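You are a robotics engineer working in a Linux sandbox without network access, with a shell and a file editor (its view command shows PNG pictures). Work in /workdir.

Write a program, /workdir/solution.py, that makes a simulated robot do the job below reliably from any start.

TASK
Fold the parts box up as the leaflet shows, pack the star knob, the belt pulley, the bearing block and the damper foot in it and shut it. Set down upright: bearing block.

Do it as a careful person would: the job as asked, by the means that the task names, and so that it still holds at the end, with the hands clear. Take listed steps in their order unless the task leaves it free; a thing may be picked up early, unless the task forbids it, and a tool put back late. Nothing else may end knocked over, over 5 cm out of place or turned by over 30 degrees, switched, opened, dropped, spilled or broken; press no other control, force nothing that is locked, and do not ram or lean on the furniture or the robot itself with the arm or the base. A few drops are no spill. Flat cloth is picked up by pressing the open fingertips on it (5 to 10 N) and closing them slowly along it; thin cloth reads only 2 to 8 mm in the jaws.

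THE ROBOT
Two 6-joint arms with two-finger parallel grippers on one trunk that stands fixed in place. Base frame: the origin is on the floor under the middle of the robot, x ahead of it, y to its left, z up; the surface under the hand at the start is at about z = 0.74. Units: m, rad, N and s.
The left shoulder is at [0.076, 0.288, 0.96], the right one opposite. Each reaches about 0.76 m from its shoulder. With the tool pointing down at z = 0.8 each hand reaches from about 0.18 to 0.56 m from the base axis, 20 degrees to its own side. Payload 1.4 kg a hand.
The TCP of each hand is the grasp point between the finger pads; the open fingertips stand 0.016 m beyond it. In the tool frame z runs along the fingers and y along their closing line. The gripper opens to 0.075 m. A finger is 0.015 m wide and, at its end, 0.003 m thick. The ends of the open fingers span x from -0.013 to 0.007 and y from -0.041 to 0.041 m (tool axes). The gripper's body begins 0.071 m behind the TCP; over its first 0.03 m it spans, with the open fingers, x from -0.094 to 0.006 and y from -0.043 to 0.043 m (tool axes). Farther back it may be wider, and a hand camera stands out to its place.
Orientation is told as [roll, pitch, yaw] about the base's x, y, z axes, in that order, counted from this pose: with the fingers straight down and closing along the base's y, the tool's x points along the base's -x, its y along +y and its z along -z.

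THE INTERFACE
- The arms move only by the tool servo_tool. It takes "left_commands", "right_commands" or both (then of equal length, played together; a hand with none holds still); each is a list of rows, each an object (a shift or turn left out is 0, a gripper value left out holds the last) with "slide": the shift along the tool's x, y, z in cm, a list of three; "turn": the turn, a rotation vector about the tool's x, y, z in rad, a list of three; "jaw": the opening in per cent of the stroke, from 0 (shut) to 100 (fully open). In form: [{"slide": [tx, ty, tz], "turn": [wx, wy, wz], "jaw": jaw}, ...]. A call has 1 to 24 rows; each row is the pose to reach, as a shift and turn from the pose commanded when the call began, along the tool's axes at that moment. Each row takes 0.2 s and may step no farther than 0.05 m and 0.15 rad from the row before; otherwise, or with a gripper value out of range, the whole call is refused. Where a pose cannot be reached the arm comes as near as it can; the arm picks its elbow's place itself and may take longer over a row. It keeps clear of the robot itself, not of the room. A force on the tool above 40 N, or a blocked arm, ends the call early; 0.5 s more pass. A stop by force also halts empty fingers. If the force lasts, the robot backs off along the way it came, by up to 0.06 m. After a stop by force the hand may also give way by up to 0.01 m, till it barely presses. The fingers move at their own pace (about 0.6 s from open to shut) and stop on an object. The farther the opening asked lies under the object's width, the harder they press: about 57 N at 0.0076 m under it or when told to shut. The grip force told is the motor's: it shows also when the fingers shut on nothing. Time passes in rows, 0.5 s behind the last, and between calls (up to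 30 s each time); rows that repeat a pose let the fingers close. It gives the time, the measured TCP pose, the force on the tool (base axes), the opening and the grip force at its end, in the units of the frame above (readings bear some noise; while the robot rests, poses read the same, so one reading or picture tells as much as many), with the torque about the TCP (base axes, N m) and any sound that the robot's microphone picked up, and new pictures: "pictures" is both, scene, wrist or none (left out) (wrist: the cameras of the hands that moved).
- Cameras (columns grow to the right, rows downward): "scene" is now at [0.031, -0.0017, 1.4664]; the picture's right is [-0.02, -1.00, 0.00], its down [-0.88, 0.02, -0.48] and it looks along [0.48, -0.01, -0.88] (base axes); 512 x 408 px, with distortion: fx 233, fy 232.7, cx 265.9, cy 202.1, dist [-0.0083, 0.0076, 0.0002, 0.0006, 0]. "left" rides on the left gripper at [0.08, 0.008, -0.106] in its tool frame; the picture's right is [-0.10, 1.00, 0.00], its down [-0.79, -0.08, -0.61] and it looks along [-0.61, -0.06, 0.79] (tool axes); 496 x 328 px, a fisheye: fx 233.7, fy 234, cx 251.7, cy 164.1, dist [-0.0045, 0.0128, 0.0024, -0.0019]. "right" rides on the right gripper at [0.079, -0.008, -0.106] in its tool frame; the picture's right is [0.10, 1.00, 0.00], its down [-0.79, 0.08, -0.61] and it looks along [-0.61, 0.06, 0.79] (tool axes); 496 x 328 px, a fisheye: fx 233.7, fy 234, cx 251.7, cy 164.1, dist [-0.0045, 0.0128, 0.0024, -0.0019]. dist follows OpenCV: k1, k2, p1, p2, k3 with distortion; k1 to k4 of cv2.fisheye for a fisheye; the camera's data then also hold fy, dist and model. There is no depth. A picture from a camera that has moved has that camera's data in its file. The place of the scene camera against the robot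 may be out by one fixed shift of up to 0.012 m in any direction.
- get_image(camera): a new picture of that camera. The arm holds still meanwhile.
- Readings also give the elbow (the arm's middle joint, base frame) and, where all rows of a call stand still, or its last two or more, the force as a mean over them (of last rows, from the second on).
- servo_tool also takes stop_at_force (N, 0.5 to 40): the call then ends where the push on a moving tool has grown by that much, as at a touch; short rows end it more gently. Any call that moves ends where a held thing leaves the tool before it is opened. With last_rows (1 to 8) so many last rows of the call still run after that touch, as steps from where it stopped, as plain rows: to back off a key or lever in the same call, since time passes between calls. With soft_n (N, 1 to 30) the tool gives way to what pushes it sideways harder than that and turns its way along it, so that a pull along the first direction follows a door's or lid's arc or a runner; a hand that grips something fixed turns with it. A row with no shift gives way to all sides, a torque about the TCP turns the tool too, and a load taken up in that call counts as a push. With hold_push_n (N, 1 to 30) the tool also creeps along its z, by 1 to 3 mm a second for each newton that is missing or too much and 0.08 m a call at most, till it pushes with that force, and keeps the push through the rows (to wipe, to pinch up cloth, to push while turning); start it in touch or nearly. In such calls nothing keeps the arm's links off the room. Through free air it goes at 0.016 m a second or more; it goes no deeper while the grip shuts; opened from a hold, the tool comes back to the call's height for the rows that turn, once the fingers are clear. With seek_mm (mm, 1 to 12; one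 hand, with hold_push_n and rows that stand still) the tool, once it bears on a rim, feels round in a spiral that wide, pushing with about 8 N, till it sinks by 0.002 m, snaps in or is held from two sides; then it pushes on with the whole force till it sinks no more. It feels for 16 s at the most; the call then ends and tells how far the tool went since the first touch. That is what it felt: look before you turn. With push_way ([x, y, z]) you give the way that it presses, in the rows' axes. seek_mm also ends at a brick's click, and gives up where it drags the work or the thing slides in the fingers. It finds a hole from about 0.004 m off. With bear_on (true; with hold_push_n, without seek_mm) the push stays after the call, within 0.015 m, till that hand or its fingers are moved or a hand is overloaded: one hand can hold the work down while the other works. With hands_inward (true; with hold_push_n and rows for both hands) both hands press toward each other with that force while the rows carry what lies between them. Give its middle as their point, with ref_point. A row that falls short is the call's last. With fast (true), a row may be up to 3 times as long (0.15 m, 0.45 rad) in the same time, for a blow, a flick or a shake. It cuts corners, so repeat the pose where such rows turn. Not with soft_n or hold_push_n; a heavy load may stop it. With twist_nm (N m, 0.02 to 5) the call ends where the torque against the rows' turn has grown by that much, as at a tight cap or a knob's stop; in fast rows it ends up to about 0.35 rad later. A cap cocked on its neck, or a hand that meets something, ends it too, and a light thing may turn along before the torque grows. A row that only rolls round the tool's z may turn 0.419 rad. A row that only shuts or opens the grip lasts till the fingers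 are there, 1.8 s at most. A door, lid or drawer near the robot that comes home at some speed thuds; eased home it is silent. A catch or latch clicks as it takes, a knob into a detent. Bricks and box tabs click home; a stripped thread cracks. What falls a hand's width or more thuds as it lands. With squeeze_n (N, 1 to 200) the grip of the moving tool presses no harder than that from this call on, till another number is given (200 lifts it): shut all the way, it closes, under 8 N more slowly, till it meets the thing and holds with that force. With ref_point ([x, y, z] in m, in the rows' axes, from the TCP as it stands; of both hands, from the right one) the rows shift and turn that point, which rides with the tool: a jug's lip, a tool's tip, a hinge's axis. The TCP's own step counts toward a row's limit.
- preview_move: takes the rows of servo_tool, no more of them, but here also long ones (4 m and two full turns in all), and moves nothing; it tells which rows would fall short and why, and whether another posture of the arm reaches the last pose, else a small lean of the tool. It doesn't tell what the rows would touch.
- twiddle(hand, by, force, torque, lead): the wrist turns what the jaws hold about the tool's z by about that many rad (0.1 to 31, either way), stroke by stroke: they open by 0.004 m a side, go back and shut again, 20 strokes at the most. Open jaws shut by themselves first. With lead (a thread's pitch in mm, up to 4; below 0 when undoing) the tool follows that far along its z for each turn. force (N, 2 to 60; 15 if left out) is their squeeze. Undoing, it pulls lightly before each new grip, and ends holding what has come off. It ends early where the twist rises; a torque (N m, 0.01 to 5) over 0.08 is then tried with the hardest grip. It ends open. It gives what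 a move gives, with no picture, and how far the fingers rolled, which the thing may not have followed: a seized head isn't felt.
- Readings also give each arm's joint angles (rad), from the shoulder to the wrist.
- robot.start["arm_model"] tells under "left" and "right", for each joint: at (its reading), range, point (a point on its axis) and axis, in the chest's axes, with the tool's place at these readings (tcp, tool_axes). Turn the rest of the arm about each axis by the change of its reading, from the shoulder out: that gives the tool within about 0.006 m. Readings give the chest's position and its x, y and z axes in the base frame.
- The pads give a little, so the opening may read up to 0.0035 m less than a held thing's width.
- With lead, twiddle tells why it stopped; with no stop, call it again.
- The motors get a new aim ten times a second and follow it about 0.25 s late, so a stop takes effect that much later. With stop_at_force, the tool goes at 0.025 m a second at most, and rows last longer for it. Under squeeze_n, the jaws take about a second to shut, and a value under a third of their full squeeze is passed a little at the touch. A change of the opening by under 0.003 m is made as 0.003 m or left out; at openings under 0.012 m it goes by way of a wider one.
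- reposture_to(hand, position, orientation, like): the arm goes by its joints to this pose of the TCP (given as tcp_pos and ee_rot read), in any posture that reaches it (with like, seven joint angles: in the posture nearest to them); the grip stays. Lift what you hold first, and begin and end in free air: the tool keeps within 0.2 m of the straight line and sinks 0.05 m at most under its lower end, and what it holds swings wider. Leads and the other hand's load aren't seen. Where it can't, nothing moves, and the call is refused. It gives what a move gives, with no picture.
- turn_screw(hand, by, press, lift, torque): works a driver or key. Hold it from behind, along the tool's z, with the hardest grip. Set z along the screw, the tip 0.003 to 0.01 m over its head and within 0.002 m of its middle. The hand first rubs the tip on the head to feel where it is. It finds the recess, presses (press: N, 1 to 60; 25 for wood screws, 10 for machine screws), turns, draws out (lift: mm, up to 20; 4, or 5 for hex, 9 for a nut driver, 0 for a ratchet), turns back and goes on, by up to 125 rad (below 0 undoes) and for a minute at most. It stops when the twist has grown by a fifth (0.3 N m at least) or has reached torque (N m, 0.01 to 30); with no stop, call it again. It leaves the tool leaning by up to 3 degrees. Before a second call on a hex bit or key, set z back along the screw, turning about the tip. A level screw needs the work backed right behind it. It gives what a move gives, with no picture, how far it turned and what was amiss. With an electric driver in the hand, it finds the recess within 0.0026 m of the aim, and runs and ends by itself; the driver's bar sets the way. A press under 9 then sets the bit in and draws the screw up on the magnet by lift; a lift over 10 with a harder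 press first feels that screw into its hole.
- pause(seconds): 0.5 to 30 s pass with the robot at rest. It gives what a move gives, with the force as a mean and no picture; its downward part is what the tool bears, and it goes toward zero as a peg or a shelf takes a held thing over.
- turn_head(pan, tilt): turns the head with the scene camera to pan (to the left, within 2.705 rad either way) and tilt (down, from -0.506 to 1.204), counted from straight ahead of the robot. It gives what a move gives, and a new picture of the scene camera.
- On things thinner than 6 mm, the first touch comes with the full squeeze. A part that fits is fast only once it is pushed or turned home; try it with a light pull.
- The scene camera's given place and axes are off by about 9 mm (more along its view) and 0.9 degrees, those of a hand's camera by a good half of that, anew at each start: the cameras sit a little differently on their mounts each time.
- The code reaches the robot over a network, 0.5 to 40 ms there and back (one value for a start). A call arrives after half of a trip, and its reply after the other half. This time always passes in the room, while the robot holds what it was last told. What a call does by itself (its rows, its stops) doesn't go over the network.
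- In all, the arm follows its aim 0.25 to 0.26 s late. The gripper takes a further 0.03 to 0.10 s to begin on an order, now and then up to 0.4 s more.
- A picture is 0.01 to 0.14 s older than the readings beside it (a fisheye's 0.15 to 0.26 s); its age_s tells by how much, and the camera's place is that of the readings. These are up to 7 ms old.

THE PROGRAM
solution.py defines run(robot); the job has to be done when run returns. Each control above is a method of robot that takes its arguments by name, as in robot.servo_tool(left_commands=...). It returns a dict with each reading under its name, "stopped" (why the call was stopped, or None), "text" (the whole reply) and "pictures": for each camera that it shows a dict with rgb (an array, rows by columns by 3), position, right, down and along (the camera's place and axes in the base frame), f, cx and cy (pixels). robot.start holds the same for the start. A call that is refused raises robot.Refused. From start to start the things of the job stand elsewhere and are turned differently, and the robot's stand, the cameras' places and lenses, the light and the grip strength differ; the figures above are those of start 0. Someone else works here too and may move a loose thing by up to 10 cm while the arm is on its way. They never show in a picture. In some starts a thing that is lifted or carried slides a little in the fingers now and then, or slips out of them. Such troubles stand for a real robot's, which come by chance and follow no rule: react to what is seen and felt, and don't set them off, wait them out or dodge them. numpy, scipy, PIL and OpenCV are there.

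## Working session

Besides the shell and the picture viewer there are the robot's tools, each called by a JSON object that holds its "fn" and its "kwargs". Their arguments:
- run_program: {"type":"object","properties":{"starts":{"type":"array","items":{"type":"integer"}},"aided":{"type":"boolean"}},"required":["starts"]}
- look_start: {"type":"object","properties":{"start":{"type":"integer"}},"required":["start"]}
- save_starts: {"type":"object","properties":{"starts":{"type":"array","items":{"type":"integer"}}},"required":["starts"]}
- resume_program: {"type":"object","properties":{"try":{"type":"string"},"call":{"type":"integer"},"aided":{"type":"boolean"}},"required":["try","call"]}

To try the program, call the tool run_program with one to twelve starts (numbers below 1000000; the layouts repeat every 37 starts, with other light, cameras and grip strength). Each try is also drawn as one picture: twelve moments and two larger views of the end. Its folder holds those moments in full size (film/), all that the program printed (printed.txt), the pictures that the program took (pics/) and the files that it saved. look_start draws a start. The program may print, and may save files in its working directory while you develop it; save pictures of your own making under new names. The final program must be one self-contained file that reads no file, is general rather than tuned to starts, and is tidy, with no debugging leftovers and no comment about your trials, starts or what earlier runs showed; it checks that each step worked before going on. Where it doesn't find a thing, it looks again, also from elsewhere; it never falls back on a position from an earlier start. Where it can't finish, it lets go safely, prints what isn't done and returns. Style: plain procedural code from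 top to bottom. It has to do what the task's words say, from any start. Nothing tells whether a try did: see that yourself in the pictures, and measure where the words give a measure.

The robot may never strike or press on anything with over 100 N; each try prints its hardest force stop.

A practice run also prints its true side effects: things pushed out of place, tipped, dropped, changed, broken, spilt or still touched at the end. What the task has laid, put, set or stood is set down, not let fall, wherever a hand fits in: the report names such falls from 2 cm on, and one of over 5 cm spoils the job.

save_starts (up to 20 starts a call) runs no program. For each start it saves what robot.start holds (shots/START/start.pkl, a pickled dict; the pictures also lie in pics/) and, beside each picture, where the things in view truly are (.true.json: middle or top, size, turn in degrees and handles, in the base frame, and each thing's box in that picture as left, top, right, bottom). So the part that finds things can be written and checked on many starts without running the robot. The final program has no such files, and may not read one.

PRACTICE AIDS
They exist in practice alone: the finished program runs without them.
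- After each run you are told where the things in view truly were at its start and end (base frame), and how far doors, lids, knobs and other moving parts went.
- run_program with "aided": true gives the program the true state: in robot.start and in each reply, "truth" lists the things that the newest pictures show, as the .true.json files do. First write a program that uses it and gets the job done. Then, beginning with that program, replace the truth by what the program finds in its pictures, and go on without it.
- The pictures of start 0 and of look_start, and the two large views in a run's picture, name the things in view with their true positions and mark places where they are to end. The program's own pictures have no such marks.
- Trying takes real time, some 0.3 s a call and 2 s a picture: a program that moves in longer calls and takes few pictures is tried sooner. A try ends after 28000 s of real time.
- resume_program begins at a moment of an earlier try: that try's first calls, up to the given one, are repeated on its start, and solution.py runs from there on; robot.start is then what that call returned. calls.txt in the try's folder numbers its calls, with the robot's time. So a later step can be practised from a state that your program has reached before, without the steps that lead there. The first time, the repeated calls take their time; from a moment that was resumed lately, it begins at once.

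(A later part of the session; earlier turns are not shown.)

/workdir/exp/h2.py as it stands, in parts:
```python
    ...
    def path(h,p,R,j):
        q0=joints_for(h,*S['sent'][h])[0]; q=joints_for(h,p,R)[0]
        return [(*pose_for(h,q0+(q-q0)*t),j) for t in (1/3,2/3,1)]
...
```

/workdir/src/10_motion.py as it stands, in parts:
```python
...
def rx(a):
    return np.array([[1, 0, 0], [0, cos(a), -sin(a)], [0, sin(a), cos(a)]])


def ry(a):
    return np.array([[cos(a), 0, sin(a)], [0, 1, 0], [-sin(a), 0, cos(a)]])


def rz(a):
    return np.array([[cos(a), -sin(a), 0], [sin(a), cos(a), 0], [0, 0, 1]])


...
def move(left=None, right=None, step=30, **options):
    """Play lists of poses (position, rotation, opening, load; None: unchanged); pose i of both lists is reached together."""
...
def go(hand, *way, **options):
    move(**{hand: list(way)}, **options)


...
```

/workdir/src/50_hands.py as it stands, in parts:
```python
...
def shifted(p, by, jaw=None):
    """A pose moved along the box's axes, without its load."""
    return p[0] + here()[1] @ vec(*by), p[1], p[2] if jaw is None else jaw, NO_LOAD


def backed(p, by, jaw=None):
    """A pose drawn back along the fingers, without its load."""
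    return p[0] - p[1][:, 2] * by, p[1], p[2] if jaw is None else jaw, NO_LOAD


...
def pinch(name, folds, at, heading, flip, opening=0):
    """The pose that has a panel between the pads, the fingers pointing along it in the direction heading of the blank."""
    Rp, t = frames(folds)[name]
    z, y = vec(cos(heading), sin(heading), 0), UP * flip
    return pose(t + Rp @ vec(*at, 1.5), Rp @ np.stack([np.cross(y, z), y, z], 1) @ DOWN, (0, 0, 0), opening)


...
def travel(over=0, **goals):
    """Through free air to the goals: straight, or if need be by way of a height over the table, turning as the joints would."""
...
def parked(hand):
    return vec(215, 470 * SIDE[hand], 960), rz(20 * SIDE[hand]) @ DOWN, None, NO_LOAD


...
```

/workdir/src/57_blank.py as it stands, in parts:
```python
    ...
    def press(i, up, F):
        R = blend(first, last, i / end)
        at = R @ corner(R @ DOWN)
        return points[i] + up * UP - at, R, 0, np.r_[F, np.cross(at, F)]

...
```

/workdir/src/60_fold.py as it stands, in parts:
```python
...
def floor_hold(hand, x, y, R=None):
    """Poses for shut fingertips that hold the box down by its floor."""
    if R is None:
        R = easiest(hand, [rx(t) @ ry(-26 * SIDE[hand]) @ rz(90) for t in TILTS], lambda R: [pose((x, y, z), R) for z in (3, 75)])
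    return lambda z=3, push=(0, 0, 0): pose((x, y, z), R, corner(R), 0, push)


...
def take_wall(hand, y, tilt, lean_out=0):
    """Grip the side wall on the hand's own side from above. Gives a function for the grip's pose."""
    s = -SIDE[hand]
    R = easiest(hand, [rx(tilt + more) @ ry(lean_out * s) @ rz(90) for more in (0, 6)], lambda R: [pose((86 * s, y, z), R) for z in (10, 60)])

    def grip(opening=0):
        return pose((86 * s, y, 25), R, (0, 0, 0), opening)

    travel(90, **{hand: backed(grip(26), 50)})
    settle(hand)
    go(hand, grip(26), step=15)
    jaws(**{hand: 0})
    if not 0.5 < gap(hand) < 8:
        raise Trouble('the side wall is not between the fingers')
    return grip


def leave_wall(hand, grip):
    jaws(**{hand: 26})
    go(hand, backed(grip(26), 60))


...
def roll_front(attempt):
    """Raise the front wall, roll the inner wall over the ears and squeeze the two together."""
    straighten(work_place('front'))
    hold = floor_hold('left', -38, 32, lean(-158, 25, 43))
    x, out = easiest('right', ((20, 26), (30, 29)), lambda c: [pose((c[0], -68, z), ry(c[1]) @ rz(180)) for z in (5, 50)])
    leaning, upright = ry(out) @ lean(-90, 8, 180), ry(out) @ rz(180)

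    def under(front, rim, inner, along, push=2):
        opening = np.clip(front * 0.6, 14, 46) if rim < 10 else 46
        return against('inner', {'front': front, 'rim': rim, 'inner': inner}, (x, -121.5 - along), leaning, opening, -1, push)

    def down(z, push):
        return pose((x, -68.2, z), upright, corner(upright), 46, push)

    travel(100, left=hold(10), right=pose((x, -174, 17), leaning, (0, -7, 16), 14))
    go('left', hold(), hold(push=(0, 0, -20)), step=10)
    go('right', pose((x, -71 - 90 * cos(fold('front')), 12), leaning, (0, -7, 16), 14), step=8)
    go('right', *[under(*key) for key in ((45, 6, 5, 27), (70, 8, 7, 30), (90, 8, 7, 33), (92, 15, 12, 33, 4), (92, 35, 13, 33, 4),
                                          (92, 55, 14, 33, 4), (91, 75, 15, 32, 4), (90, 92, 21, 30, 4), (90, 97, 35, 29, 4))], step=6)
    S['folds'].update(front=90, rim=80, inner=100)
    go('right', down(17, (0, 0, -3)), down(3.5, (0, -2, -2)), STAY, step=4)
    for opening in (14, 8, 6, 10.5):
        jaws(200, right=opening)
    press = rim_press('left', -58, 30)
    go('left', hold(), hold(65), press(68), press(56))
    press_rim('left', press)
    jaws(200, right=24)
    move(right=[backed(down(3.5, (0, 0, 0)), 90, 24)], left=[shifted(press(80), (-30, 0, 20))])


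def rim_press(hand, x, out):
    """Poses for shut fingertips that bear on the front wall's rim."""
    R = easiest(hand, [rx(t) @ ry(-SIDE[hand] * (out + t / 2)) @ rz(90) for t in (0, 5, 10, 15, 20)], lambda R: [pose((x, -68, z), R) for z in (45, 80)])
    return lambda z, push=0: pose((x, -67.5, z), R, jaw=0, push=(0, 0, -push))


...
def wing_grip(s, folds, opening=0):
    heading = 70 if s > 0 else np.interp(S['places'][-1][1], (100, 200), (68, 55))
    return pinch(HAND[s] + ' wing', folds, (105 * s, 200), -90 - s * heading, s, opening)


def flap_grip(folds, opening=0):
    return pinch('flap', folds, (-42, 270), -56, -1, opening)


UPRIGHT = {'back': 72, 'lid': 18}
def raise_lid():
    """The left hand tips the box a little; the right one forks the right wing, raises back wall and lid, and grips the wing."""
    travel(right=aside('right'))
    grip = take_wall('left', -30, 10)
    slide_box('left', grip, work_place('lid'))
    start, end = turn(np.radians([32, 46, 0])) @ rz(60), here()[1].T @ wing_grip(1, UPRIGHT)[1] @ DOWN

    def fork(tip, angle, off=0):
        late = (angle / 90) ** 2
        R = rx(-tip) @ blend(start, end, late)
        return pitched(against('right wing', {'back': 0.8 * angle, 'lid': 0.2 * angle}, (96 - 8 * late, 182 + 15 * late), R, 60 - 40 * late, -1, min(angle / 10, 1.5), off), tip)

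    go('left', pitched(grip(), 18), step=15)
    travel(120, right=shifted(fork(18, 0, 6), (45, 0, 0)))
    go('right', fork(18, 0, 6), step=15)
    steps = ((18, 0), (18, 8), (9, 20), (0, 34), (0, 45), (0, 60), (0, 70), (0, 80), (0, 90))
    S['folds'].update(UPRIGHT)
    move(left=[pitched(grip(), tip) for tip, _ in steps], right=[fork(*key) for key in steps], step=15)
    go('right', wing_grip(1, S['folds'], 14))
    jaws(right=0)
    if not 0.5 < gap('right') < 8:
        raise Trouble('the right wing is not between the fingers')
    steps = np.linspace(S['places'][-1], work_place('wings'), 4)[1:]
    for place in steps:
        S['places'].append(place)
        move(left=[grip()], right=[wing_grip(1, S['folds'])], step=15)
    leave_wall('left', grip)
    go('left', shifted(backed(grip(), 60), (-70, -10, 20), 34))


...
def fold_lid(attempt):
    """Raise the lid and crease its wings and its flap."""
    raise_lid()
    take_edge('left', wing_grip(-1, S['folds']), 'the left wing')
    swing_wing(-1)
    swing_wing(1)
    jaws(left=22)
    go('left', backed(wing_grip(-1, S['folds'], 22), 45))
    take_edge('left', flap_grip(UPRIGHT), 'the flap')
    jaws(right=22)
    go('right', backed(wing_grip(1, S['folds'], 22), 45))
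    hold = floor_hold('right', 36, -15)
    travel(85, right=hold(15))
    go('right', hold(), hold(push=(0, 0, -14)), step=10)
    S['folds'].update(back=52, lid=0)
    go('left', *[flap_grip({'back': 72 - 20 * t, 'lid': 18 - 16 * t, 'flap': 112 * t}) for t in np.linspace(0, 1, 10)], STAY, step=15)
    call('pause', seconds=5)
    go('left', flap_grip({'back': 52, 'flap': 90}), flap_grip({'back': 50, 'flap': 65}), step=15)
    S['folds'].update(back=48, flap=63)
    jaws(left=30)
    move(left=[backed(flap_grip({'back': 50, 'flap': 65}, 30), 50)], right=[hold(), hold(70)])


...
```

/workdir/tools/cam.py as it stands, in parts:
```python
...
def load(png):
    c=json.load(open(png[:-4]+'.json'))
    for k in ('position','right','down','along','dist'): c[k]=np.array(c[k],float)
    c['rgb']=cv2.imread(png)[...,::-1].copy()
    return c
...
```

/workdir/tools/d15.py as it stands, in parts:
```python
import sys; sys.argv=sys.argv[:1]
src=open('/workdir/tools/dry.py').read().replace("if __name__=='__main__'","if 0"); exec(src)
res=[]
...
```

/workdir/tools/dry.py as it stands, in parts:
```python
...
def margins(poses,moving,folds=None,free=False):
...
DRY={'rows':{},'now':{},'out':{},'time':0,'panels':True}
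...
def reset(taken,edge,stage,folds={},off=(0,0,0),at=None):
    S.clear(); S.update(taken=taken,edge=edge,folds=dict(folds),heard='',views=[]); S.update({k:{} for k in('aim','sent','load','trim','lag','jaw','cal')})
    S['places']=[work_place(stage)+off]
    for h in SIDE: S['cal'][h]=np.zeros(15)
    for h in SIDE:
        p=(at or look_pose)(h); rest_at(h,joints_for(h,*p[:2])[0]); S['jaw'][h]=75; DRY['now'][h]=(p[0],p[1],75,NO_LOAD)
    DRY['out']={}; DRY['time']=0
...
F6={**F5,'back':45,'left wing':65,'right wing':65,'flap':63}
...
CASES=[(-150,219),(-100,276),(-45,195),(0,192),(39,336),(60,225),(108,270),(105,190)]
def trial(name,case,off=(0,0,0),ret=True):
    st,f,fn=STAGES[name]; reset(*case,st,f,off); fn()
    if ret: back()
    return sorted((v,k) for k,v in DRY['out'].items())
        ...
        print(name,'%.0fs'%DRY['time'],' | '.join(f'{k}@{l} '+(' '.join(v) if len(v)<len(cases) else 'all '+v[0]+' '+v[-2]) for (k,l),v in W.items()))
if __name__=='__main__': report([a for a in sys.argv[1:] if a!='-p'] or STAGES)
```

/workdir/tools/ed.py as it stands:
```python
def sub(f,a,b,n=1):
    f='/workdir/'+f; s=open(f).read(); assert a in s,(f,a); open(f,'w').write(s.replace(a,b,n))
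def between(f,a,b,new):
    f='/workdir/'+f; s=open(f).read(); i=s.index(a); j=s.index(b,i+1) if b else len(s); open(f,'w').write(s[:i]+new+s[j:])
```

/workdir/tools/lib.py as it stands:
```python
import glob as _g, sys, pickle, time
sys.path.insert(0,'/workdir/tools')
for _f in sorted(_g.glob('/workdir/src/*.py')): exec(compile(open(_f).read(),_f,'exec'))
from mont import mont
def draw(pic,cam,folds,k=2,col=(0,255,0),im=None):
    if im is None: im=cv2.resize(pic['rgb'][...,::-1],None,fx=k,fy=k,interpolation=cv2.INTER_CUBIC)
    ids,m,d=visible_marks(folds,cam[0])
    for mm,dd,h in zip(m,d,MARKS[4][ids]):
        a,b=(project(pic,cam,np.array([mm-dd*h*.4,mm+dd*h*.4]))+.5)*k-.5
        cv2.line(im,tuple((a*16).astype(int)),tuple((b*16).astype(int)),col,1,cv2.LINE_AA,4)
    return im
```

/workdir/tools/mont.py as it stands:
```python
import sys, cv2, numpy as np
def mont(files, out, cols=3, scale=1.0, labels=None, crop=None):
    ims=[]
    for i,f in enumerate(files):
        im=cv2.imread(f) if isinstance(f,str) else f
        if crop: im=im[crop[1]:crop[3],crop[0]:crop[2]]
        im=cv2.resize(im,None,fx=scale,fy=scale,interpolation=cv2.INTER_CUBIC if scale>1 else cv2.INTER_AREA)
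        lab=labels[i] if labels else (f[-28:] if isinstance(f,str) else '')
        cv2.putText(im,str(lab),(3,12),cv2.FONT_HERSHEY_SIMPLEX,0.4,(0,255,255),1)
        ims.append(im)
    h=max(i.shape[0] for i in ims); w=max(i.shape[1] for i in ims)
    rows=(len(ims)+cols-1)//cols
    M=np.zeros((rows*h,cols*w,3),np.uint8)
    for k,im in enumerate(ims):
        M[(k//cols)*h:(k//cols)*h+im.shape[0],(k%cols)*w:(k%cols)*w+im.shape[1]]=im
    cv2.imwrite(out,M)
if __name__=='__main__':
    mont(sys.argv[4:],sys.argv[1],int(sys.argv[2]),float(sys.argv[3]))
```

```bash
cd /workdir; cat > v/e.py <<'E'
exec(open('/workdir/tools/ed.py').read())
F='src/60_fold.py'
sub(F,"((20, 26), (30, 29))","((35, 28), (39, 31))")
sub(F,"rim_press('left', -58, 30)","rim_press('left', -62, 33)")
sub(F,"hold = floor_hold('right', 36, -15)","hold = floor_hold('right', 36, -20, rx(10) @ ry(26) @ rz(175))")
sub(F,"    travel(85, right=hold(15))\n    go('right', hold(), hold(push=(0, 0, -14))","    travel(120, right=hold(15))\n    go('right', hold(), hold(push=(0, 0, -14))")
E
python v/e.py; python tools/dry.py roll lb lid -p | cut -c1-900; cat > tools/d16.py <<'E'
import sys; sys.argv=sys.argv[:1]
src=open('/workdir/tools/dry.py').read().replace("if __name__=='__main__'","if 0"); exec(src)
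DRY['why']=6; print(trial('lb',(108,270))[:3])
E
python tools/d16.py
```

```text
roll 39s r:inner@181 -150:-16 -100:-16 -45:-16 0:-16 39:-16 60:-16 | r:right front ear@181 all -150:-16 108:-7 | arms@183 all -150:-13 108:-7 | r:rim@181 108:-16 105:-16 | r:front@181 108:-15 105:-15 | rplate@173 108:5 105:5 | rtray@179 108:9 105:9
lb 35s r:right side@132 all -150:-6 108:-14 | rplate@126 -150:5 -100:5 -45:5 0:5 60:5 | rplate@0 108:-12 105:-12
lid 94s arms@299 all -150:-14 108:-15 | r:right wing@253 all -150:-13 108:-13 | l:left wing@268 -150:-7 -100:-7 -45:-7 0:-7 39:-7 108:-8 105:-8 | l:flap@279 all -150:-3 108:-3 | l:left side@261 all -150:-2 108:-2 | lplate@253 -150:6 -100:6 -45:6 0:6 60:6 108:6 105:6 | lq4@299 0:8 60:4 108:5 105:5 | l:left wing@279 60:-8 | lq6@277 108:-5 | lq6@276 105:-4
right [315. 154. 814.] [ 67.  53.  67.  44. 123.  62.] 31 -12 -0.08
right [315. 154. 814.] [ 67.  53.  67.  44. 123.  62.] 31 -12 -0.08
[((-14, 132), 'r:right side'), ((-12, 0), 'rplate'), ((10, 117), 'rtray')]
```

```bash
cd /workdir; cat > v/e.py <<'E'
exec(open('/workdir/tools/ed.py').read())
F='src/60_fold.py'
sub(F,"travel(90, **{hand: backed(grip(26), 50)})","travel(90, **{hand: shifted(grip(26), (0, 0, 50))})")
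sub(F,"go(hand, backed(grip(26), 60))","go(hand, shifted(grip(26), (0, 0, 55)))")
sub(F,"shifted(backed(grip(), 60), (-70, -10, 20), 34)","shifted(grip(), (-70, -15, 75), 34)")
sub(F,"go('left', hold(), hold(65), press(68), press(56))","go('left', hold(), shifted(hold(54), (-26, 0, 0)), shifted(press(62), (-25, 45, 0)), press(56))")
E
python v/e.py; python tools/dry.py roll lb rb crease| cut -c1-900
cat > tools/d17.py <<'E'
import sys; sys.argv=sys.argv[:1]
src=open('/workdir/tools/dry.py').read().replace("if __name__=='__main__'","if 0"); exec(src)
res=[]
for x,y in ((40,-30),(45,-10)):
  for t in (0,10,20):
    for out in (26,32):
      for yaw in (60,90,120,150,180):
          w=[]
          for c in CASES[::2]+CASES[-1:]:
            reset(*c,'wings',F6); h=floor_hold('right',x,y,rx(t)@ry(out)@rz(yaw))
            for u in (0,.5,.75,1):
                f={**F6,'back': 72 - 20 * u, 'lid': 18 - 16 * u, 'flap': 112 * u}
                for R in (h(3,(0,0,-14)),h(70))[:2 if u in(0,.5) else 1]:
                    DRY['h0']=12; DRY['skip']=()
                    w+=[(round(v),k,c[0],u) for k,v in margins({'left':flap_grip(f),'right':R},['right'],f).items()]
          w.sort(); res.append((w[0][0],x,y,t,out,yaw,w[0][1:]))
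for r in sorted(res,reverse=True)[:6]: print(r)
for hd in (-48,-52,-56,-60,-64):
  for c in ((108,270),(0,192),(39,336)):
    reset(*c,'wings',F6); w=[]
    for u in (0,.5,.75,1):
        f={**F6,'back': 72 - 20 * u, 'lid': 18 - 16 * u, 'flap': 112 * u}; p=pinch('flap', f, (-42, 270), hd, -1)
        for P in (p,backed(p,45))[:2 if u<.6 else 1]: w+=[(round(v),k,u) for k,v in margins({'left':P,'right':parked('right')},['left']).items()]
    print(hd,c,sorted(w)[:2],end=' ')
  print()
E
python tools/d17.py
```

```text
roll 39s arms@183 -150:7 -100:7 -45:7 0:7 39:6 60:6 | rplate@173 108:5 105:5 | rtray@179 108:9 105:9
lb 35s rreach@116 108:9
rb 36s rtray@80 -45:3 0:3 39:3 60:3 108:3 105:3
crease 24s 
(5, 40, -30, 20, 26, 120, ('rtray', -45, 0))
(4, 45, -10, 20, 26, 180, ('arms', -150, 0.5))
(2, 45, -10, 10, 32, 180, ('rtray', -45, 0))
(2, 40, -30, 20, 26, 90, ('r:right side', -150, 0))
(2, 40, -30, 10, 32, 180, ('rtray', -45, 0))
(2, 40, -30, 10, 32, 150, ('rtray', -45, 0))
-48 (108, 270) [(6, 'lq4', 1), (22, 'lq4', 0)] -48 (0, 192) [(3, 'lq4', 1), (54, 'lq4', 0)] -48 (39, 336) [(9, 'lq4', 1), (43, 'lq4', 0)] 
-52 (108, 270) [(5, 'lq4', 1), (22, 'lq4', 0)] -52 (0, 192) [(5, 'lq4', 1), (50, 'lq4', 0)] -52 (39, 336) [(10, 'lq4', 1), (39, 'lq4', 0)] 
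-56 (108, 270) [(5, 'lq4', 1), (21, 'lq4', 0)] -56 (0, 192) [(8, 'lq4', 1), (45, 'lq4', 0)] -56 (39, 336) [(12, 'lq4', 1), (36, 'lq4', 0)] 
-60 (108, 270) [(6, 'lq4', 1), (20, 'lq4', 0)] -60 (0, 192) [(11, 'lq4', 1), (40, 'lq4', 0)] -60 (39, 336) [(14, 'lq4', 1), (32, 'lq4', 0)] 
-64 (108, 270) [(7, 'lq4', 1), (19, 'lq4', 0)] -64 (0, 192) [(15, 'lq4', 1), (35, 'lq4', 0)] -64 (39, 336) [(17, 'lq4', 1), (27, 'lq4', 0)] 
```

```bash
cd /workdir; cat > tools/d17.py <<'E'
import sys; sys.argv=sys.argv[:1]
src=open('/workdir/tools/dry.py').read().replace("if __name__=='__main__'","if 0"); exec(src)
res=[]
for x,y in ((32,-30),(24,-30),(32,-20)):
  for t in (16,22):
    for out in (20,24):
      for yaw in (90,105,120):
          w=[]
          for c in CASES[::2]+CASES[-1:]:
            reset(*c,'wings',F6); h=floor_hold('right',x,y,rx(t)@ry(out)@rz(yaw))
            for u in (0,.5,.75,1):
                f={**F6,'back': 72 - 20 * u, 'lid': 18 - 16 * u, 'flap': 112 * u}
                for R in (h(3,(0,0,-14)),h(70))[:2 if u in(0,.5) else 1]:
                    DRY['h0']=12; DRY['skip']=()
                    w+=[(round(v),k,c[0],u) for k,v in margins({'left':flap_grip(f),'right':R},['right'],f).items()]
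          w.sort(); res.append((w[0][0],x,y,t,out,yaw,w[0][1:]))
for r in sorted(res,reverse=True)[:4]: print(r)
for hd in (45,50,55,60,68):
  for c in ((108,270),(105,190),(60,225),(0,192)):
    reset(*c,'wings',F6); w=[]
    for a in (0,60,112):
        p=pinch('left wing',{**UPRIGHT,'left wing':a},(-105,200),-90+hd,-1)
        for P in (p,backed(p,45))[:2 if a<100 else 1]: w+=[(round(v),k,a) for k,v in margins({'left':P,'right':parked('right')},['left']).items()]
    print(hd,c[0],sorted(w)[0],end=' ')
  print()
E
python tools/d17.py
```

```text
(5, 32, -30, 22, 24, 90, ('arms', -150, 0.5))
(5, 32, -30, 22, 20, 90, ('arms', -150, 0.5))
(3, 24, -30, 22, 24, 90, ('arms', -150, 0.5))
(2, 32, -20, 22, 24, 90, ('r:right wing', -150, 0))
45 108 (16, 'lq6', 0) 45 105 (17, 'lq6', 0) 45 60 (36, 'lq6', 0) 45 0 (61, 'lq6', 0) 
50 108 (6, 'lq6', 0) 50 105 (7, 'lq6', 0) 50 60 (27, 'lq6', 0) 50 0 (51, 'lplate', 60) 
55 108 (-5, 'lq6', 0) 55 105 (-4, 'lq6', 0) 55 60 (17, 'lq6', 0) 55 0 (40, 'lplate', 60) 
60 108 (-18, 'lq6', 0) 60 105 (-17, 'lq6', 0) 60 60 (5, 'lq6', 0) 60 0 (33, 'lplate', 60) 
68 108 (-42, 'lq6', 0) 68 105 (-41, 'lq6', 0) 68 60 (-20, 'lq6', 0) 68 0 (18, 'lq6', 0) 
```

```bash
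cd /workdir; cat > v/e.py <<'E'
exec(open('/workdir/tools/ed.py').read())
F='src/60_fold.py'
sub(F,"floor_hold('right', 36, -20, rx(10) @ ry(26) @ rz(175))","floor_hold('right', 32, -30, rx(22) @ ry(24) @ rz(90))")
sub(F,"(100, 200), (68, 55))","(100, 225), (66, 47))")
E
python v/e.py; python tools/dry.py lid -p| cut -c1-900; cat exp/n1.py; cat src/30_calib.py src/40_survey.py
```

```text
lid 93s r:right wing@253 all -150:-13 108:-13 | l:left wing@268 -150:-7 -100:-7 -45:-7 0:-7 108:-13 105:-13 | l:flap@279 -150:-3 -100:-3 -45:-3 0:-3 39:-3 60:-3 | l:left side@261 all -150:-2 108:-2 | lplate@253 -150:6 -100:6 -45:6 0:6 60:6 108:6 105:6 | lq4@299 0:8 60:4 108:5 105:5 | l:left wing@279 39:-8 60:-9 | l:flap@268 108:-11 105:-11
def run(robot):
    dev_start(robot,32); look(); park('left')
    h='right'; Z=np.zeros(6); lam=20
    for n,spot,w,psi in (('bearing block',(-35,24),26,0),('damper foot',(38,24),42,60),('belt pulley',(-38,-28),44,70),('star knob',(38,-26),41,70)):
        def at(z,j):
            c=vec(*t['centre'][:2],0)*1000+np.r_[S['err'][:2],0]
            yaw=(t['yaw']+90)%180-90 if n=='bearing block' else (t['yaw']-40)%60+40 if n=='star knob' else psi
            return (c+[0,0,744+z],rz(yaw)@ry(-lam)@DOWN,j,Z)
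        if n not in T(): park(h); look()
        t=T()[n]; g=min(75,w+20)
        go(h,at(100,g),at(60,g),pictures='wrist'); t=T()[n]; go(h,at(60,g)); settle(h); go(h,at(23,g),step=15)
        go(h,at(23,0),STAY,STAY,STAY,STAY,squeeze_n=25); print(n,gap(h),force(h),where(h)[0]-aim(h)[0])
        go(h,at(110,0),step=20)
        put=lambda z,j:P((*spot,3+z),rz(90+30)@ry(-lam),(0,0,0),j)
        go(h,put(110,0),put(40,0)); settle(h)
        go(h,put(22,0),STAY,step=8,pictures='wrist'); log('down',h)
        g=gap(h)+10; go(h,put(23,g),STAY,put(110,g),pictures='both')
    park(h); look(); log('end')


# ---------------------------------------------------------------- calibration
# Per arm: six joint offsets (degrees), the shift of its foot, and the shift and turn of its camera.

CAL_SPREAD = vec(1.0, 1.5, 1.5, 3, 2.5, 2.5, 3, 2, 1, 8, 4, 12, 0.4, 0.4, 0.4)


def box_frame(box):
    return vec(box[0], box[1], TABLE), rz(box[2])


def mounted(mount, cal):
    return mount[0] + cal[9:12], turn(np.radians(cal[12:15])) @ mount[1]


def expected_camera(view, cal, box):
    """The place of a hand's camera in the box frame."""
    (p, R), (m, M), (c, B) = true_pose(view['hand'], view['q'], cal), mounted(view['mount'], cal), box_frame(box)
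    return B.T @ (p + R @ m - c), B.T @ R @ M


def view_of(hand, pic):
    (p, R), (c, C) = read_pose(hand), camera_of(pic)
    return {'hand': hand, 'pic': pic, 'q': joints_for(hand, p, R)[0], 'mount': (R.T @ (c - p), R.T @ C), 'gap': gap(hand)}


def tip_points(opening):
    return np.array([[TIP[0], s * (opening / 2 + TIP[1]), TIP[2]] for s in (-1, 1)])


TIP = (6.0, 2.6, 16.0)


def note_fingertips(view):
    """Find the two open fingertips in a hand's picture; they tell where its camera sits."""
    pic, found = view['pic'], []
    for u, v in project(pic, view['mount'], tip_points(view['gap'])):
        x0, y0 = int(u) - 32, int(v) - 30
        patch = cv2.resize(pic['rgb'][y0:y0 + 70, x0:x0 + 64, 0].astype(np.float32), None, fx=4, fy=4, interpolation=cv2.INTER_CUBIC)
        dark, bright = np.percentile(patch, [2, 70])
        labels = cv2.connectedComponents((patch < (dark + bright) / 2).astype(np.uint8))[1]
        lowest = labels[-1][labels[-1] > 0]
        if bright < 2 * dark or not len(lowest):
            return
        rows, columns = np.nonzero(labels == np.bincount(lowest).argmax())
        end = (rows > rows.min() + 4) & (rows < rows.min() + 16)
        if rows.min() < 8 or not 20 < end.sum() < 350 or np.ptp(columns[end]) > 40:
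            return
        found.append([x0 + (columns[end].mean() + 0.5) / 4 - 0.5, y0 + (rows.min() + 0.5) / 4 - 0.5])
    S['tips'][view['hand']].append((view, np.array(found)))


def view_misses(view, cal, box):
    """How far a fitted camera lies from the expected one, in units of what it may."""
    (p, R), fit = expected_camera(view, cal, box), view['fit']
    D = R @ fit['cam'][1].T
    shift = p + D @ (fit['pivot'] - fit['cam'][0]) - fit['pivot']
    return view['weight'] @ np.r_[shift, np.degrees(cv2.Rodrigues(D)[0].ravel())]


def keep_view(view):
    """File a fitted view under the box's present place."""
    cov = view['fit']['cov'] + np.diag(vec(0.8, 0.8, 0.6, 0.25, 0.25, 0.25) ** 2)
    view['weight'], view['place'] = np.linalg.inv(np.linalg.cholesky(cov)), len(S['places']) - 1
    S['views'].append(view)


def calibrate():
    """Fit both arms' errors and the box's places to all views and fingertips."""
    def unpack(x):
        return {'left': x[:15], 'right': x[15:30]}, x[30:].reshape(-1, 3)

    def terms():
        own = {'left': np.arange(15), 'right': np.arange(15, 30)}
        for view in S['views']:
            yield np.r_[own[view['hand']], 30 + 3 * view['place'] + np.arange(3)], lambda y, v=view: view_misses(v, y[:15], y[15:])
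        for hand in SIDE:
            for view, uv in S['tips'][hand][-8:]:
                yield own[hand], lambda y, v=view, uv=uv: (project(v['pic'], mounted(v['mount'], y), tip_points(v['gap'])) - uv).ravel() / 1.2

    x = np.r_[S['cal']['left'], S['cal']['right'], np.ravel(S['places'])]
    centre = np.r_[np.zeros(30), x[30:]]
    spread = np.r_[CAL_SPREAD, CAL_SPREAD, [30, 30, 10] * len(S['places'])]
    for rounds in range(6):
        H, g = np.diag(spread ** -2.0), (x - centre) / spread ** 2
        for ids, misses in terms():
            e = misses(x[ids])
            J = np.stack([(misses(x[ids] + step) - e) / 0.01 for step in np.eye(len(ids)) * 0.01], 1)
            w = 1 / (1 + (e @ e) / len(e) / (4 if rounds > 1 else 100))
            H[np.ix_(ids, ids)] += w * J.T @ J
            g[ids] += w * J.T @ e
        change = np.linalg.solve(H, g)
        x = x - change
        if rounds > 1 and abs(change).max() < 0.1:
            break
    S['cal'], places = unpack(x)
    S['places'] = list(places)


# ---------------------------------------------------------------- the table from above

CELL = 3.0
MAP_X, MAP_Y = np.meshgrid(np.arange(120, 860, CELL), np.arange(-420, 660, CELL), indexing='ij')


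def outline_points(step):
    """Points along the outlines of all panels of the flat blank."""
    sides = [(a, b) for _, _, _, o in PANELS.values() for a, b in zip(np.array(o), np.roll(o, -1, 0))]
    return np.vstack([np.linspace(a, b, int(norm(b - a) / step) + 1, endpoint=False) for a, b in sides])


def colours(rgb):
    """Redness, yellowness and brightness, all as logarithms."""
    r, g, b = np.moveaxis(np.log(rgb.astype(np.float32) + 3), -1, 0)
    return r - g, g - b, (r + g + b) / 3


def disc(size):
    return cv2.getStructuringElement(cv2.MORPH_ELLIPSE, (size, size))


def table_map(pic):
    """The scene picture laid onto the table: its colours, and where they are those of wood or card."""
    top = sample(cv2.GaussianBlur(pic['rgb'].astype(np.float32), (0, 0), 0.6),
                 project(pic, camera_of(pic), np.stack([MAP_X, MAP_Y, 0 * MAP_X + TABLE], -1)))
    red, yellow, light = colours(top)
    middle = (abs(MAP_X - 520) < 170) & (abs(MAP_Y - 100) < 150)
    red, yellow, light = [c - np.median(c[middle]) for c in (red, yellow, light)]
    wood = (abs(red) < 0.11) & (abs(yellow) < 0.2) & (light > -0.6)
    return red, yellow, light, cv2.morphologyEx(wood.astype(np.uint8), cv2.MORPH_OPEN, disc(3))


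def find_table_edge(light):
    """The x of the table's near edge, or of where the robot's plate hides it."""
    profile = np.median(light[:, (MAP_Y[0] > -200) & (MAP_Y[0] < 450)], axis=1)
    rise = profile[3:] - profile[:-3]
    steep = np.nonzero((rise > 0.2) & (MAP_X[3:, 0] < 400))[0]
    return MAP_X[steep[-1] + 1, 0] if len(steep) else 190.0


def find_blank(red, yellow, light, wood):
    """Match the flat blank's outline (card is yellower than wood) and creases. Gives its place and the match's lead."""
    inner = cv2.erode(wood, disc(5)).astype(np.float32)
    tint = (yellow - 1.5 * red) * inner
    tint = np.clip(tint - cv2.GaussianBlur(tint, (0, 0), 25) / (cv2.GaussianBlur(inner, (0, 0), 25) + 1e-3), -0.05, 0.05) * inner
    soft = cv2.GaussianBlur(light, (0, 0), 0.8)
    layers = np.dstack([tint, soft, inner])
    cell = lambda points: np.round((np.array(points)[..., 1::-1] + [195, 159]) / CELL * 16).astype(np.int32)
    shape, lines = np.zeros((107, 170), np.float32), np.zeros((2, 107, 170), np.float32)
    for _, _, _, outline in PANELS.values():
        cv2.fillPoly(shape, [cell(outline)], 1, shift=4)
    for _, kind, middle, way, half in zip(*MARKS):
        if kind != 'edge':
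            cv2.line(lines[int(abs(way[1]) > 0.5)], *[tuple(cell(middle + way * half * s).tolist()) for s in (1, -1)], 1, 1, shift=4)
    rim = cv2.GaussianBlur(shape, (0, 0), 1) - cv2.GaussianBlur(shape, (0, 0), 6)
    lines = [cv2.GaussianBlur(t, (0, 0), 0.9) for t in lines]
    X, Y = np.meshgrid(np.arange(-480, 480, CELL), np.arange(-510, 630, CELL), indexing='ij')
    found = []
    for yaw in np.arange(-180, 180, 2.5):
        spots = np.stack([X, Y], -1) @ rz(yaw)[:2, :2].T + [400, 170]
        t, s, ok = cv2.split(sample(layers, (spots - [MAP_X[0, 0], MAP_Y[0, 0]])[..., ::-1] / CELL))
        ridges = [cv2.blur(cv2.Sobel(s, cv2.CV_32F, 2 - 2 * i, 2 * i) * (ok > 0.99), (1 + 6 * i, 7 - 6 * i)) for i in (0, 1)]
        score = cv2.matchTemplate(t, rim, cv2.TM_CCORR)
        score += 0.5 * sum(cv2.matchTemplate(np.clip(r, -0.06, 0.06), line, cv2.TM_CCORR) for r, line in zip(ridges, lines))
        i, j = np.unravel_index(score.argmax(), score.shape)
        found.append((score.max(), vec(*spots[i + 53, j + 65], yaw)))
    score, place = max(found, key=lambda f: f[0])
    return place, score / max(s for s, p in found if abs(wrap(p[2] - place[2])) > 20)


def distance_from(mask):
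    """Signed distance (mm) from a region of the map."""
    return (cv2.distanceTransform(1 - mask, cv2.DIST_L2, 5) - cv2.distanceTransform(mask, cv2.DIST_L2, 5)) * CELL


def note_things(wood, shift):
    """File the distances from all things on the table and from the tall stand, and how far left the things on the right come."""
    things = cv2.morphologyEx(((wood == 0) & (MAP_X > S['edge'] + 12)).astype(np.uint8), cv2.MORPH_OPEN, disc(5))
    things = cv2.morphologyEx(things, cv2.MORPH_CLOSE, disc(9))
    things = cv2.warpAffine(things, np.c_[np.eye(2), shift[1::-1] / CELL], things.shape[::-1], borderMode=cv2.BORDER_REPLICATE)
    count, labels, sizes, _ = cv2.connectedComponentsWithStats(things)
    S['taken'], stand = -150.0, things * ((MAP_X > 420) & (MAP_Y > 150))
    for i in range(1, count):
        own = labels == i
        near = own & (MAP_X < 680)
        if sizes[i, cv2.CC_STAT_AREA] < 120:
            things[own] = stand[own] = 0
        elif near.any() and np.median(MAP_Y[near]) < S['places'][-1][1] - 80:
            S['taken'] = max(S['taken'], MAP_Y[near].max())
    S['clear'], S['stand'] = distance_from(things), distance_from(stand)


def plan_path(start, goal):
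    """Places on the way of the flat blank from start to goal that keep it on the table and clear of other things."""
    turned = wrap(goal[2] - start[2])
    yaws = start[2] + turned * np.linspace(0, 1, int(max(abs(turned) / 8, norm(goal[:2] - start[:2]) / 25, 2)) + 1)
    grid = np.stack(np.meshgrid(np.arange(250, 511, 10.0), np.arange(0, 351, 10.0)), -1).reshape(-1, 2)
    outline, apart = outline_points(30), norm(grid[:, None] - grid) ** 2
    cost, steps = norm(grid - start[:2]) ** 2, []
    for yaw in yaws[1:-1]:
        clear = on_map(S['clear'], grid[:, None] + outline @ rz(yaw)[:2, :2].T).min(1) - 15
        cost = cost + 20 * np.minimum(clear, 0) ** 2 + 20 * np.minimum(grid[:, 0] - S['edge'] - 70, 0) ** 2
        steps.append((cost[:, None] + apart).argmin(0))
        cost = (cost[:, None] + apart).min(0)
    path, cell = [goal], norm(grid - goal[:2]).argmin()
    for yaw, step in zip(yaws[-2:0:-1], steps[::-1]):
        cell = step[cell]
        path.insert(0, vec(*grid[cell], yaw))
    path[-1] = vec(*goal[:2], yaws[-1])
    return [start] + path
```

```bash
cd /workdir; cat src/57_blank.py; python - <<'E'
import pickle,numpy as np
L=pickle.load(open('v/lay.pkl','rb')); print(type(L)); x=L[0] if isinstance(L,(list,dict)) else L; print(str(x)[:600])
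E
```

```text
# ---------------------------------------------------------------- the flat blank
# Views for calibration, told for the right hand: point looked at, tilt to the front, tilt outward, turn, distance.
VIEWS = (((0, 20), 0, 22, 90, 245), ((20, 70), 25, 10, 90, 225), ((50, -40), 15, 28, 45, 215), ((20, 0), 0, 42, 90, 235),
         ((20, -50), 0, 28, 170, 215), ((30, 130), 22, 40, 70, 235), ((60, -20), -10, 5, 90, 205), ((0, 40), 12, -8, 125, 215))


def survey():
    """With the arms out of the way, find the blank, the table's edge and the things around in the head camera's picture."""
    park(*SIDE)
    best = None
    for pan, tilt in ((0.2, 1.05), (0.4, 1.15), (0.05, 0.95)):
        layers = table_map(call('turn_head', pan=pan, tilt=tilt)['pictures']['scene'])
        place, lead = find_blank(*layers)
        if best is None or lead > best[0]:
            best = lead, place, layers
        if lead > 1.25:
            break
    _, place, layers = best
    S['places'].append(place.copy())
    S['edge'] = find_table_edge(layers[2])
    note_things(layers[3], np.zeros(2))
    return place, layers[3]


def toward_shoulder(hand, point, by):
    """A turn in the base frame that tilts the hand toward its own shoulder."""
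    return turn(np.cross(UP, unit((SHOULDER[hand] - point) * [1, 1, 0])) * np.radians(by))


def view_pose(hand, number):
    (x, y), tilt, out, yaw, distance = VIEWS[number]
    s, (c, B) = -SIDE[hand], here()
    R = rz(-90) @ sided(s, rx(tilt) @ ry(out) @ rz(yaw))
    return easiest(hand, [watching((s * x, y, 0), B.T @ toward_shoulder(hand, c, by) @ R, distance) for by in (0, 8, 16, 24, -8, -16)], lambda p: [p])


def snap(*hands):
    """Pictures of the hands' cameras, taken at rest."""
    move(**{hand: [STAY, STAY] for hand in hands}, pictures='wrist')
    return [view_of(hand, prepare(S['reply']['pictures'][hand])) for hand in hands]


def sight_blank(hand, number):
    """Take one view of the flat blank and add it to the calibration. Tells whether the blank was recognised."""
    p = view_pose(hand, number)
    if room(hand, [p]) < 0.16 or p[0][2] < TABLE + 55:
        return False
    try:
        travel(100, **{hand: p})
    except Halted:
        let_go()
        return False
    view, = snap(hand)
    note_fingertips(view)
    cam = expected_camera(view, S['cal'][hand], S['places'][-1])
    sure = sum(v['hand'] == hand for v in S['views']) >= 3 and S['views'][-1]['place'] == len(S['places']) - 1
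    fit = view['fit'] = fit_view(view['pic'], cam, {}, 6, (5, 1)) if sure else {'count': 0, 'share': 0}
    if fit['count'] < 25 or fit['share'] < 0.65:
        fit = view['fit'] = fit_view(view['pic'], shift_search(view['pic'], cam, {}, 60), {}, 10, (20, 4))
        if fit['count'] < 25 or fit['share'] < 0.55:
            return False
        if sure and norm(fit['cam'][0] - cam[0]) > 20:
            S['places'].append(S['places'][-1].copy())
    keep_view(view)
    calibrate()
    return True


def study_blank(hand, wanted):
    """Have one hand look at the blank until it has the wanted number of good views."""
    park(OTHER[hand])
    good = 0
    for number in range(len(VIEWS)):
        good += sight_blank(hand, number)
        if good == wanted or number - good > 2:
            break
    return good


def locate_blank():
    """Find the blank and learn both arms' errors roughly."""
    for _ in range(3):
        S['views'].clear()
        place, wood = survey()
        if study_blank('left', 3) >= 2 and study_blank('right', 3) >= 2:
            shift = np.clip(S['places'][-1] - place, -30, 30)
            note_things(wood, shift)
            S['edge'] += shift[0]
            return
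    raise Trouble('the blank was not found')


def pressing_turn(hand, point):
    """A turn of the hand for pressing on a point of the table, and the room that it leaves the arm."""
    def poses(R):
        return [(point + UP * z - R[:, 2] * 16, R) for z in (0, 60)]

    turns = [toward_shoulder(hand, point, by) @ rx(-SIDE[hand] * out) @ DOWN for by, out in ((0, 24), (0, 33), (12, 24), (10, 33), (24, 16), (36, 8))]
    R = easiest(hand, turns, poses)
    return R, room(hand, poses(R))


def pressing(hand, points):
    """Poses for shut fingertips that come down on the first point, draw what lies there along the others, and rise."""
    def press(i, up, F):
        R = blend(first, last, i / end)
        at = R @ corner(R @ DOWN)
        return points[i] + up * UP - at, R, 0, np.r_[F, np.cross(at, F)]

    first, last, end, down = pressing_turn(hand, points[0])[0], pressing_turn(hand, points[-1])[0], len(points) - 1, -9 * UP
    pushes = [5.5 * (b - a) / max(norm(b - a), 5) + down for a, b in zip(points, points[1:])]
    points = [*points[:-1], points[-1] + (pushes[-1] - down) * 0.6]
    return [press(0, 12, 0 * UP), press(0, 0, 0 * UP), press(0, 0, down), press(0, 0, pushes[0]), *[press(i + 1, 0, F) for i, F in enumerate(pushes)],
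            press(end, 0, down), press(end, 0, 0 * UP), press(end, 60, 0 * UP)]


def drag_blank(path):
    """Press on two small panels of the blank (on large ones the fingers slip) and draw it along the places of a path, as far as they reach."""
    spots = [vec(x * s, y, 3) for x, y in ((108, -96), (108, 93), (98, 192), (118, 0)) for s in (1, -1)]
    tracks = [np.array([c + B @ at for c, B in map(box_frame, path)]) for at in spots]
    rooms = {hand: np.array([[pressing_turn(hand, p)[1] * (p[0] > S['edge'] + 20) for p in track] for track in tracks]) for hand in SIDE}

    def reach(pair):
        apart, least = tracks[pair[0]] - tracks[pair[1]], np.minimum(rooms['left'][pair[0]], rooms['right'][pair[1]])
        ample, tight = [int(np.cumprod((least > need) & (apart[:, 1] > 110) & (norm(apart) > 180)).sum()) for need in (0.17, 0.08)]
        return (ample if ample > 1 else min(tight, 3)), ample > 1, apart[:, 1].mean()

    pair = max([(a, b) for a in range(8) for b in range(8)], key=lambda pair: (reach(pair)[0] * (1 if max(pair) < 6 else 0.5), reach(pair)))
    count = reach(pair)[0]
    if count < 2:
        raise Trouble('the blank cannot be reached with both hands')
    ways = {hand: pressing(hand, tracks[i][:count]) for hand, i in zip(('left', 'right'), pair)}
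    travel(70, **{hand: way[0] for hand, way in ways.items()})
    move(**ways, step=12)
    S['places'].append(path[count - 1])


def flat_place():
    """The work place for the flat blank, shifted a little where something stands in the way."""
    shifts = [vec(x, y, yaw) for x in (0, 10) for y in (0, 10) for yaw in (0, -3, -6)]
    clear = [on_map(S['clear'], (c + np.insert(outline_points(30), 2, 0, 1) @ B.T)[None]).min() for c, B in map(box_frame, work_place('flat') + shifts)]
    return work_place('flat') + shifts[np.argmax(np.minimum(clear, 10) - np.abs(shifts) @ [0.2, 0.2, 1])]


def place_blank():
    """Draw the blank to where both hands can work on it, and calibrate the arms there."""
    for _ in range(7):
        goal = flat_place()
        if norm(S['places'][-1][:2] - goal[:2]) < 10 and abs(wrap(S['places'][-1][2] - goal[2])) < 4:
            break
        try:
            drag_blank(plan_path(S['places'][-1], goal))
        except Halted:
            let_go()
            locate_blank()
        if not study_blank('left', 2):
            locate_blank()
    rough = len(S['views'])
    if study_blank('right', 8) < 5 or study_blank('left', 8) < 5:
        raise Trouble('the arms could not be calibrated on the blank')
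    del S['views'][:rough]
    calibrate()
<class 'dict'>
{'box': array([ 470.        ,   82.        , -119.38901147]), 'edge': np.float64(270.0), 'ym': np.float64(-90.0), 'tray': (np.float64(-83.29706170377072), np.float64(392.0), np.float64(-176.0), -101.0), 'T': {'parts box': {'name': 'parts box', 'centre': [0.47, 0.082, 0.741], 'size': [0.173, 0.143, 0.003], 'yaw': -119.0, 'tilt': 0, 'foot_top_z': [0.74, 0.743], 'box': [324, 114, 408, 200]}, 'star knob': {'name': 'star knob', 'centre': [0.35, -0.131, 0.756], 'size': [0.044, 0.04, 0.024], 'yaw': -101.0, 'tilt': 0, 'foot_top_z': [0.744, 0.768], 'box': [264, 86, 291, 114]}, 'parts box inside': {'nam
```

```bash
cd /workdir
ls runs/064_start32/pics | head -40; cat tools/show.py; cat tools/lib.py
```

```text
241_scene.json
241_scene.png
244_scene.json
244_scene.png
246_right.json
246_right.png
254_right.json
254_right.png
255_right.json
255_right.png
255_scene.json
255_scene.png
256_right.json
256_right.png
264_right.json
264_right.png
265_right.json
265_right.png
265_scene.json
265_scene.png
266_right.json
266_right.png
274_right.json
274_right.png
275_right.json
275_right.png
275_scene.json
275_scene.png
276_right.json
276_right.png
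284_right.json
284_right.png
285_right.json
285_right.png
285_scene.json
285_scene.png
287_scene.json
287_scene.png
import sys,glob,os; sys.path.insert(0,'/workdir/tools')
from mont import *
# show.py run cam i,j,k [cols scale crop]
run=sorted(glob.glob(f'/workdir/runs/{sys.argv[1]}*'))[0] if sys.argv[1]!='last' else max(glob.glob('/workdir/runs/*'),key=lambda d:int(os.path.basename(d).split('_')[0]))
fs=sorted(glob.glob(f'{run}/pics/*{sys.argv[2]}.png'),key=lambda f:int(os.path.basename(f).split('_')[0]))
print(run,len(fs))
if ':' in sys.argv[3]: fs=eval(f'fs[{sys.argv[3]}]')
else: fs=[fs[int(i)] for i in sys.argv[3].split(',')]
cols=int(sys.argv[4]) if len(sys.argv)>4 else 3; sc=float(sys.argv[5]) if len(sys.argv)>5 else 1
crop=[int(v) for v in sys.argv[6].split(',')] if len(sys.argv)>6 else None
mont([cv2.imread(f) if 'scene' in f else cv2.imread(f)[::-1,::-1].copy() for f in fs],'/workdir/v/a.png',cols,sc,labels=[os.path.basename(f) for f in fs],crop=crop)
import glob as _g, sys, pickle, time
sys.path.insert(0,'/workdir/tools')
for _f in sorted(_g.glob('/workdir/src/*.py')): exec(compile(open(_f).read(),_f,'exec'))
from mont import mont
def draw(pic,cam,folds,k=2,col=(0,255,0),im=None):
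    if im is None: im=cv2.resize(pic['rgb'][...,::-1],None,fx=k,fy=k,interpolation=cv2.INTER_CUBIC)
    ids,m,d=visible_marks(folds,cam[0])
    for mm,dd,h in zip(m,d,MARKS[4][ids]):
        a,b=(project(pic,cam,np.array([mm-dd*h*.4,mm+dd*h*.4]))+.5)*k-.5
        cv2.line(im,tuple((a*16).astype(int)),tuple((b*16).astype(int)),col,1,cv2.LINE_AA,4)
    return im
```

```bash
cd /workdir; python - <<'E'
import sys; sys.path.insert(0,'tools')
from mont import *
ims=[cv2.imread(f'runs/064_start32/pics/{n}_right.png')[::-1,::-1].copy() for n in (246,256,266,276)]
ims2=[cv2.imread(f'runs/064_start32/pics/{n}_right.png')[::-1,::-1].copy() for n in (285,)]
mont([i[90:270,130:370] for i in ims],'v/a.png',2,2.2)
E
```

```text
(no output)
```

View /workdir/v/a.png

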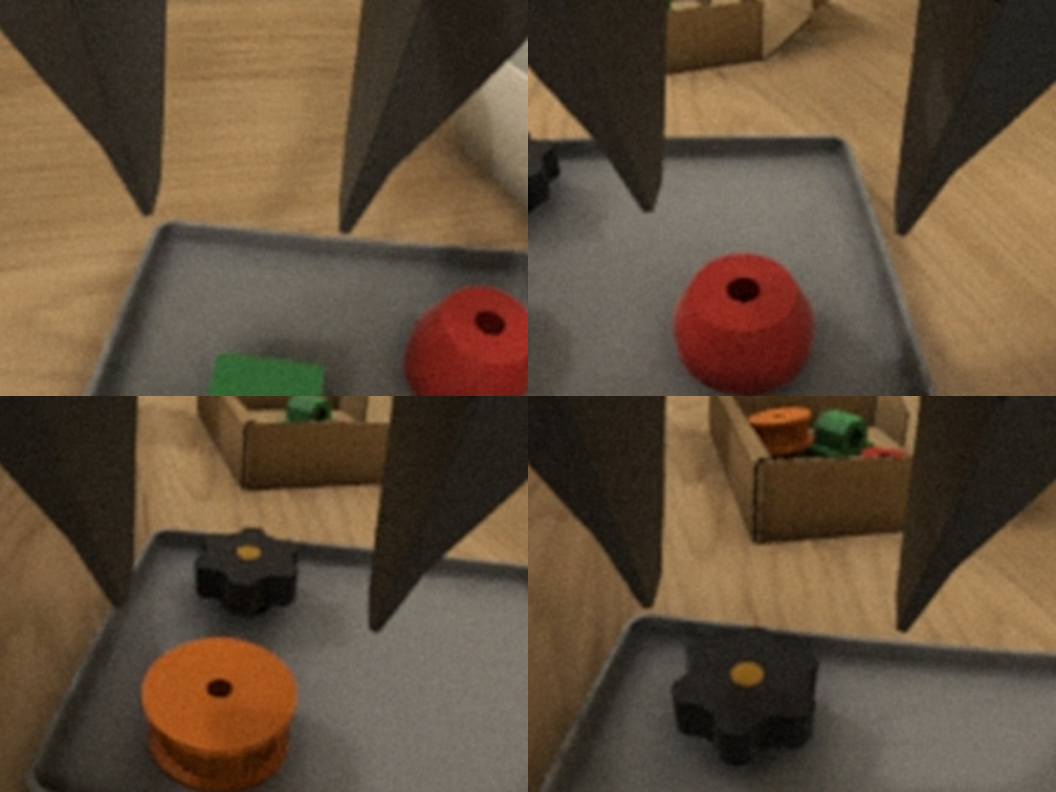

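```bash
cd /workdir; python - <<'E'
import sys,glob; sys.path.insert(0,'tools')
from mont import *
import pickle
out=[]
fs=['runs/064_start32/pics/246_right.png','runs/064_start32/pics/254_right.png','runs/064_start32/pics/264_right.png']+sorted(glob.glob('runs/081_start*/pics/*_right.png'))
c=[]
for f in fs:
    im=cv2.imread(f)[::-1,::-1].copy(); b,g,r=im.astype(float).transpose(2,0,1)+3
    m=(g>1.6*r)&(g>1.4*b)&(g>30)
    if m.sum()>300:
        y,x=[int(np.median(a)) for a in np.nonzero(m)]
        if 55<y<273 and 55<x<441: c.append((m.sum(),f,im[y-55:y+55,x-55:x+55]))
c.sort(key=lambda t:-t[0]); print([(a,f[5:]) for a,f,_ in c[:6]])
mont([t[2] for t in c[:6]],'v/a.png',3,2.6)
E
```

```text
[(np.int64(4138), '064_start32/pics/254_right.png'), (np.int64(1677), '081_start2/pics/022_right.png'), (np.int64(1349), '081_start22/pics/020_right.png'), (np.int64(1338), '064_start32/pics/264_right.png'), (np.int64(1323), '081_start2/pics/053_right.png'), (np.int64(1274), '081_start22/pics/145_right.png')]
```

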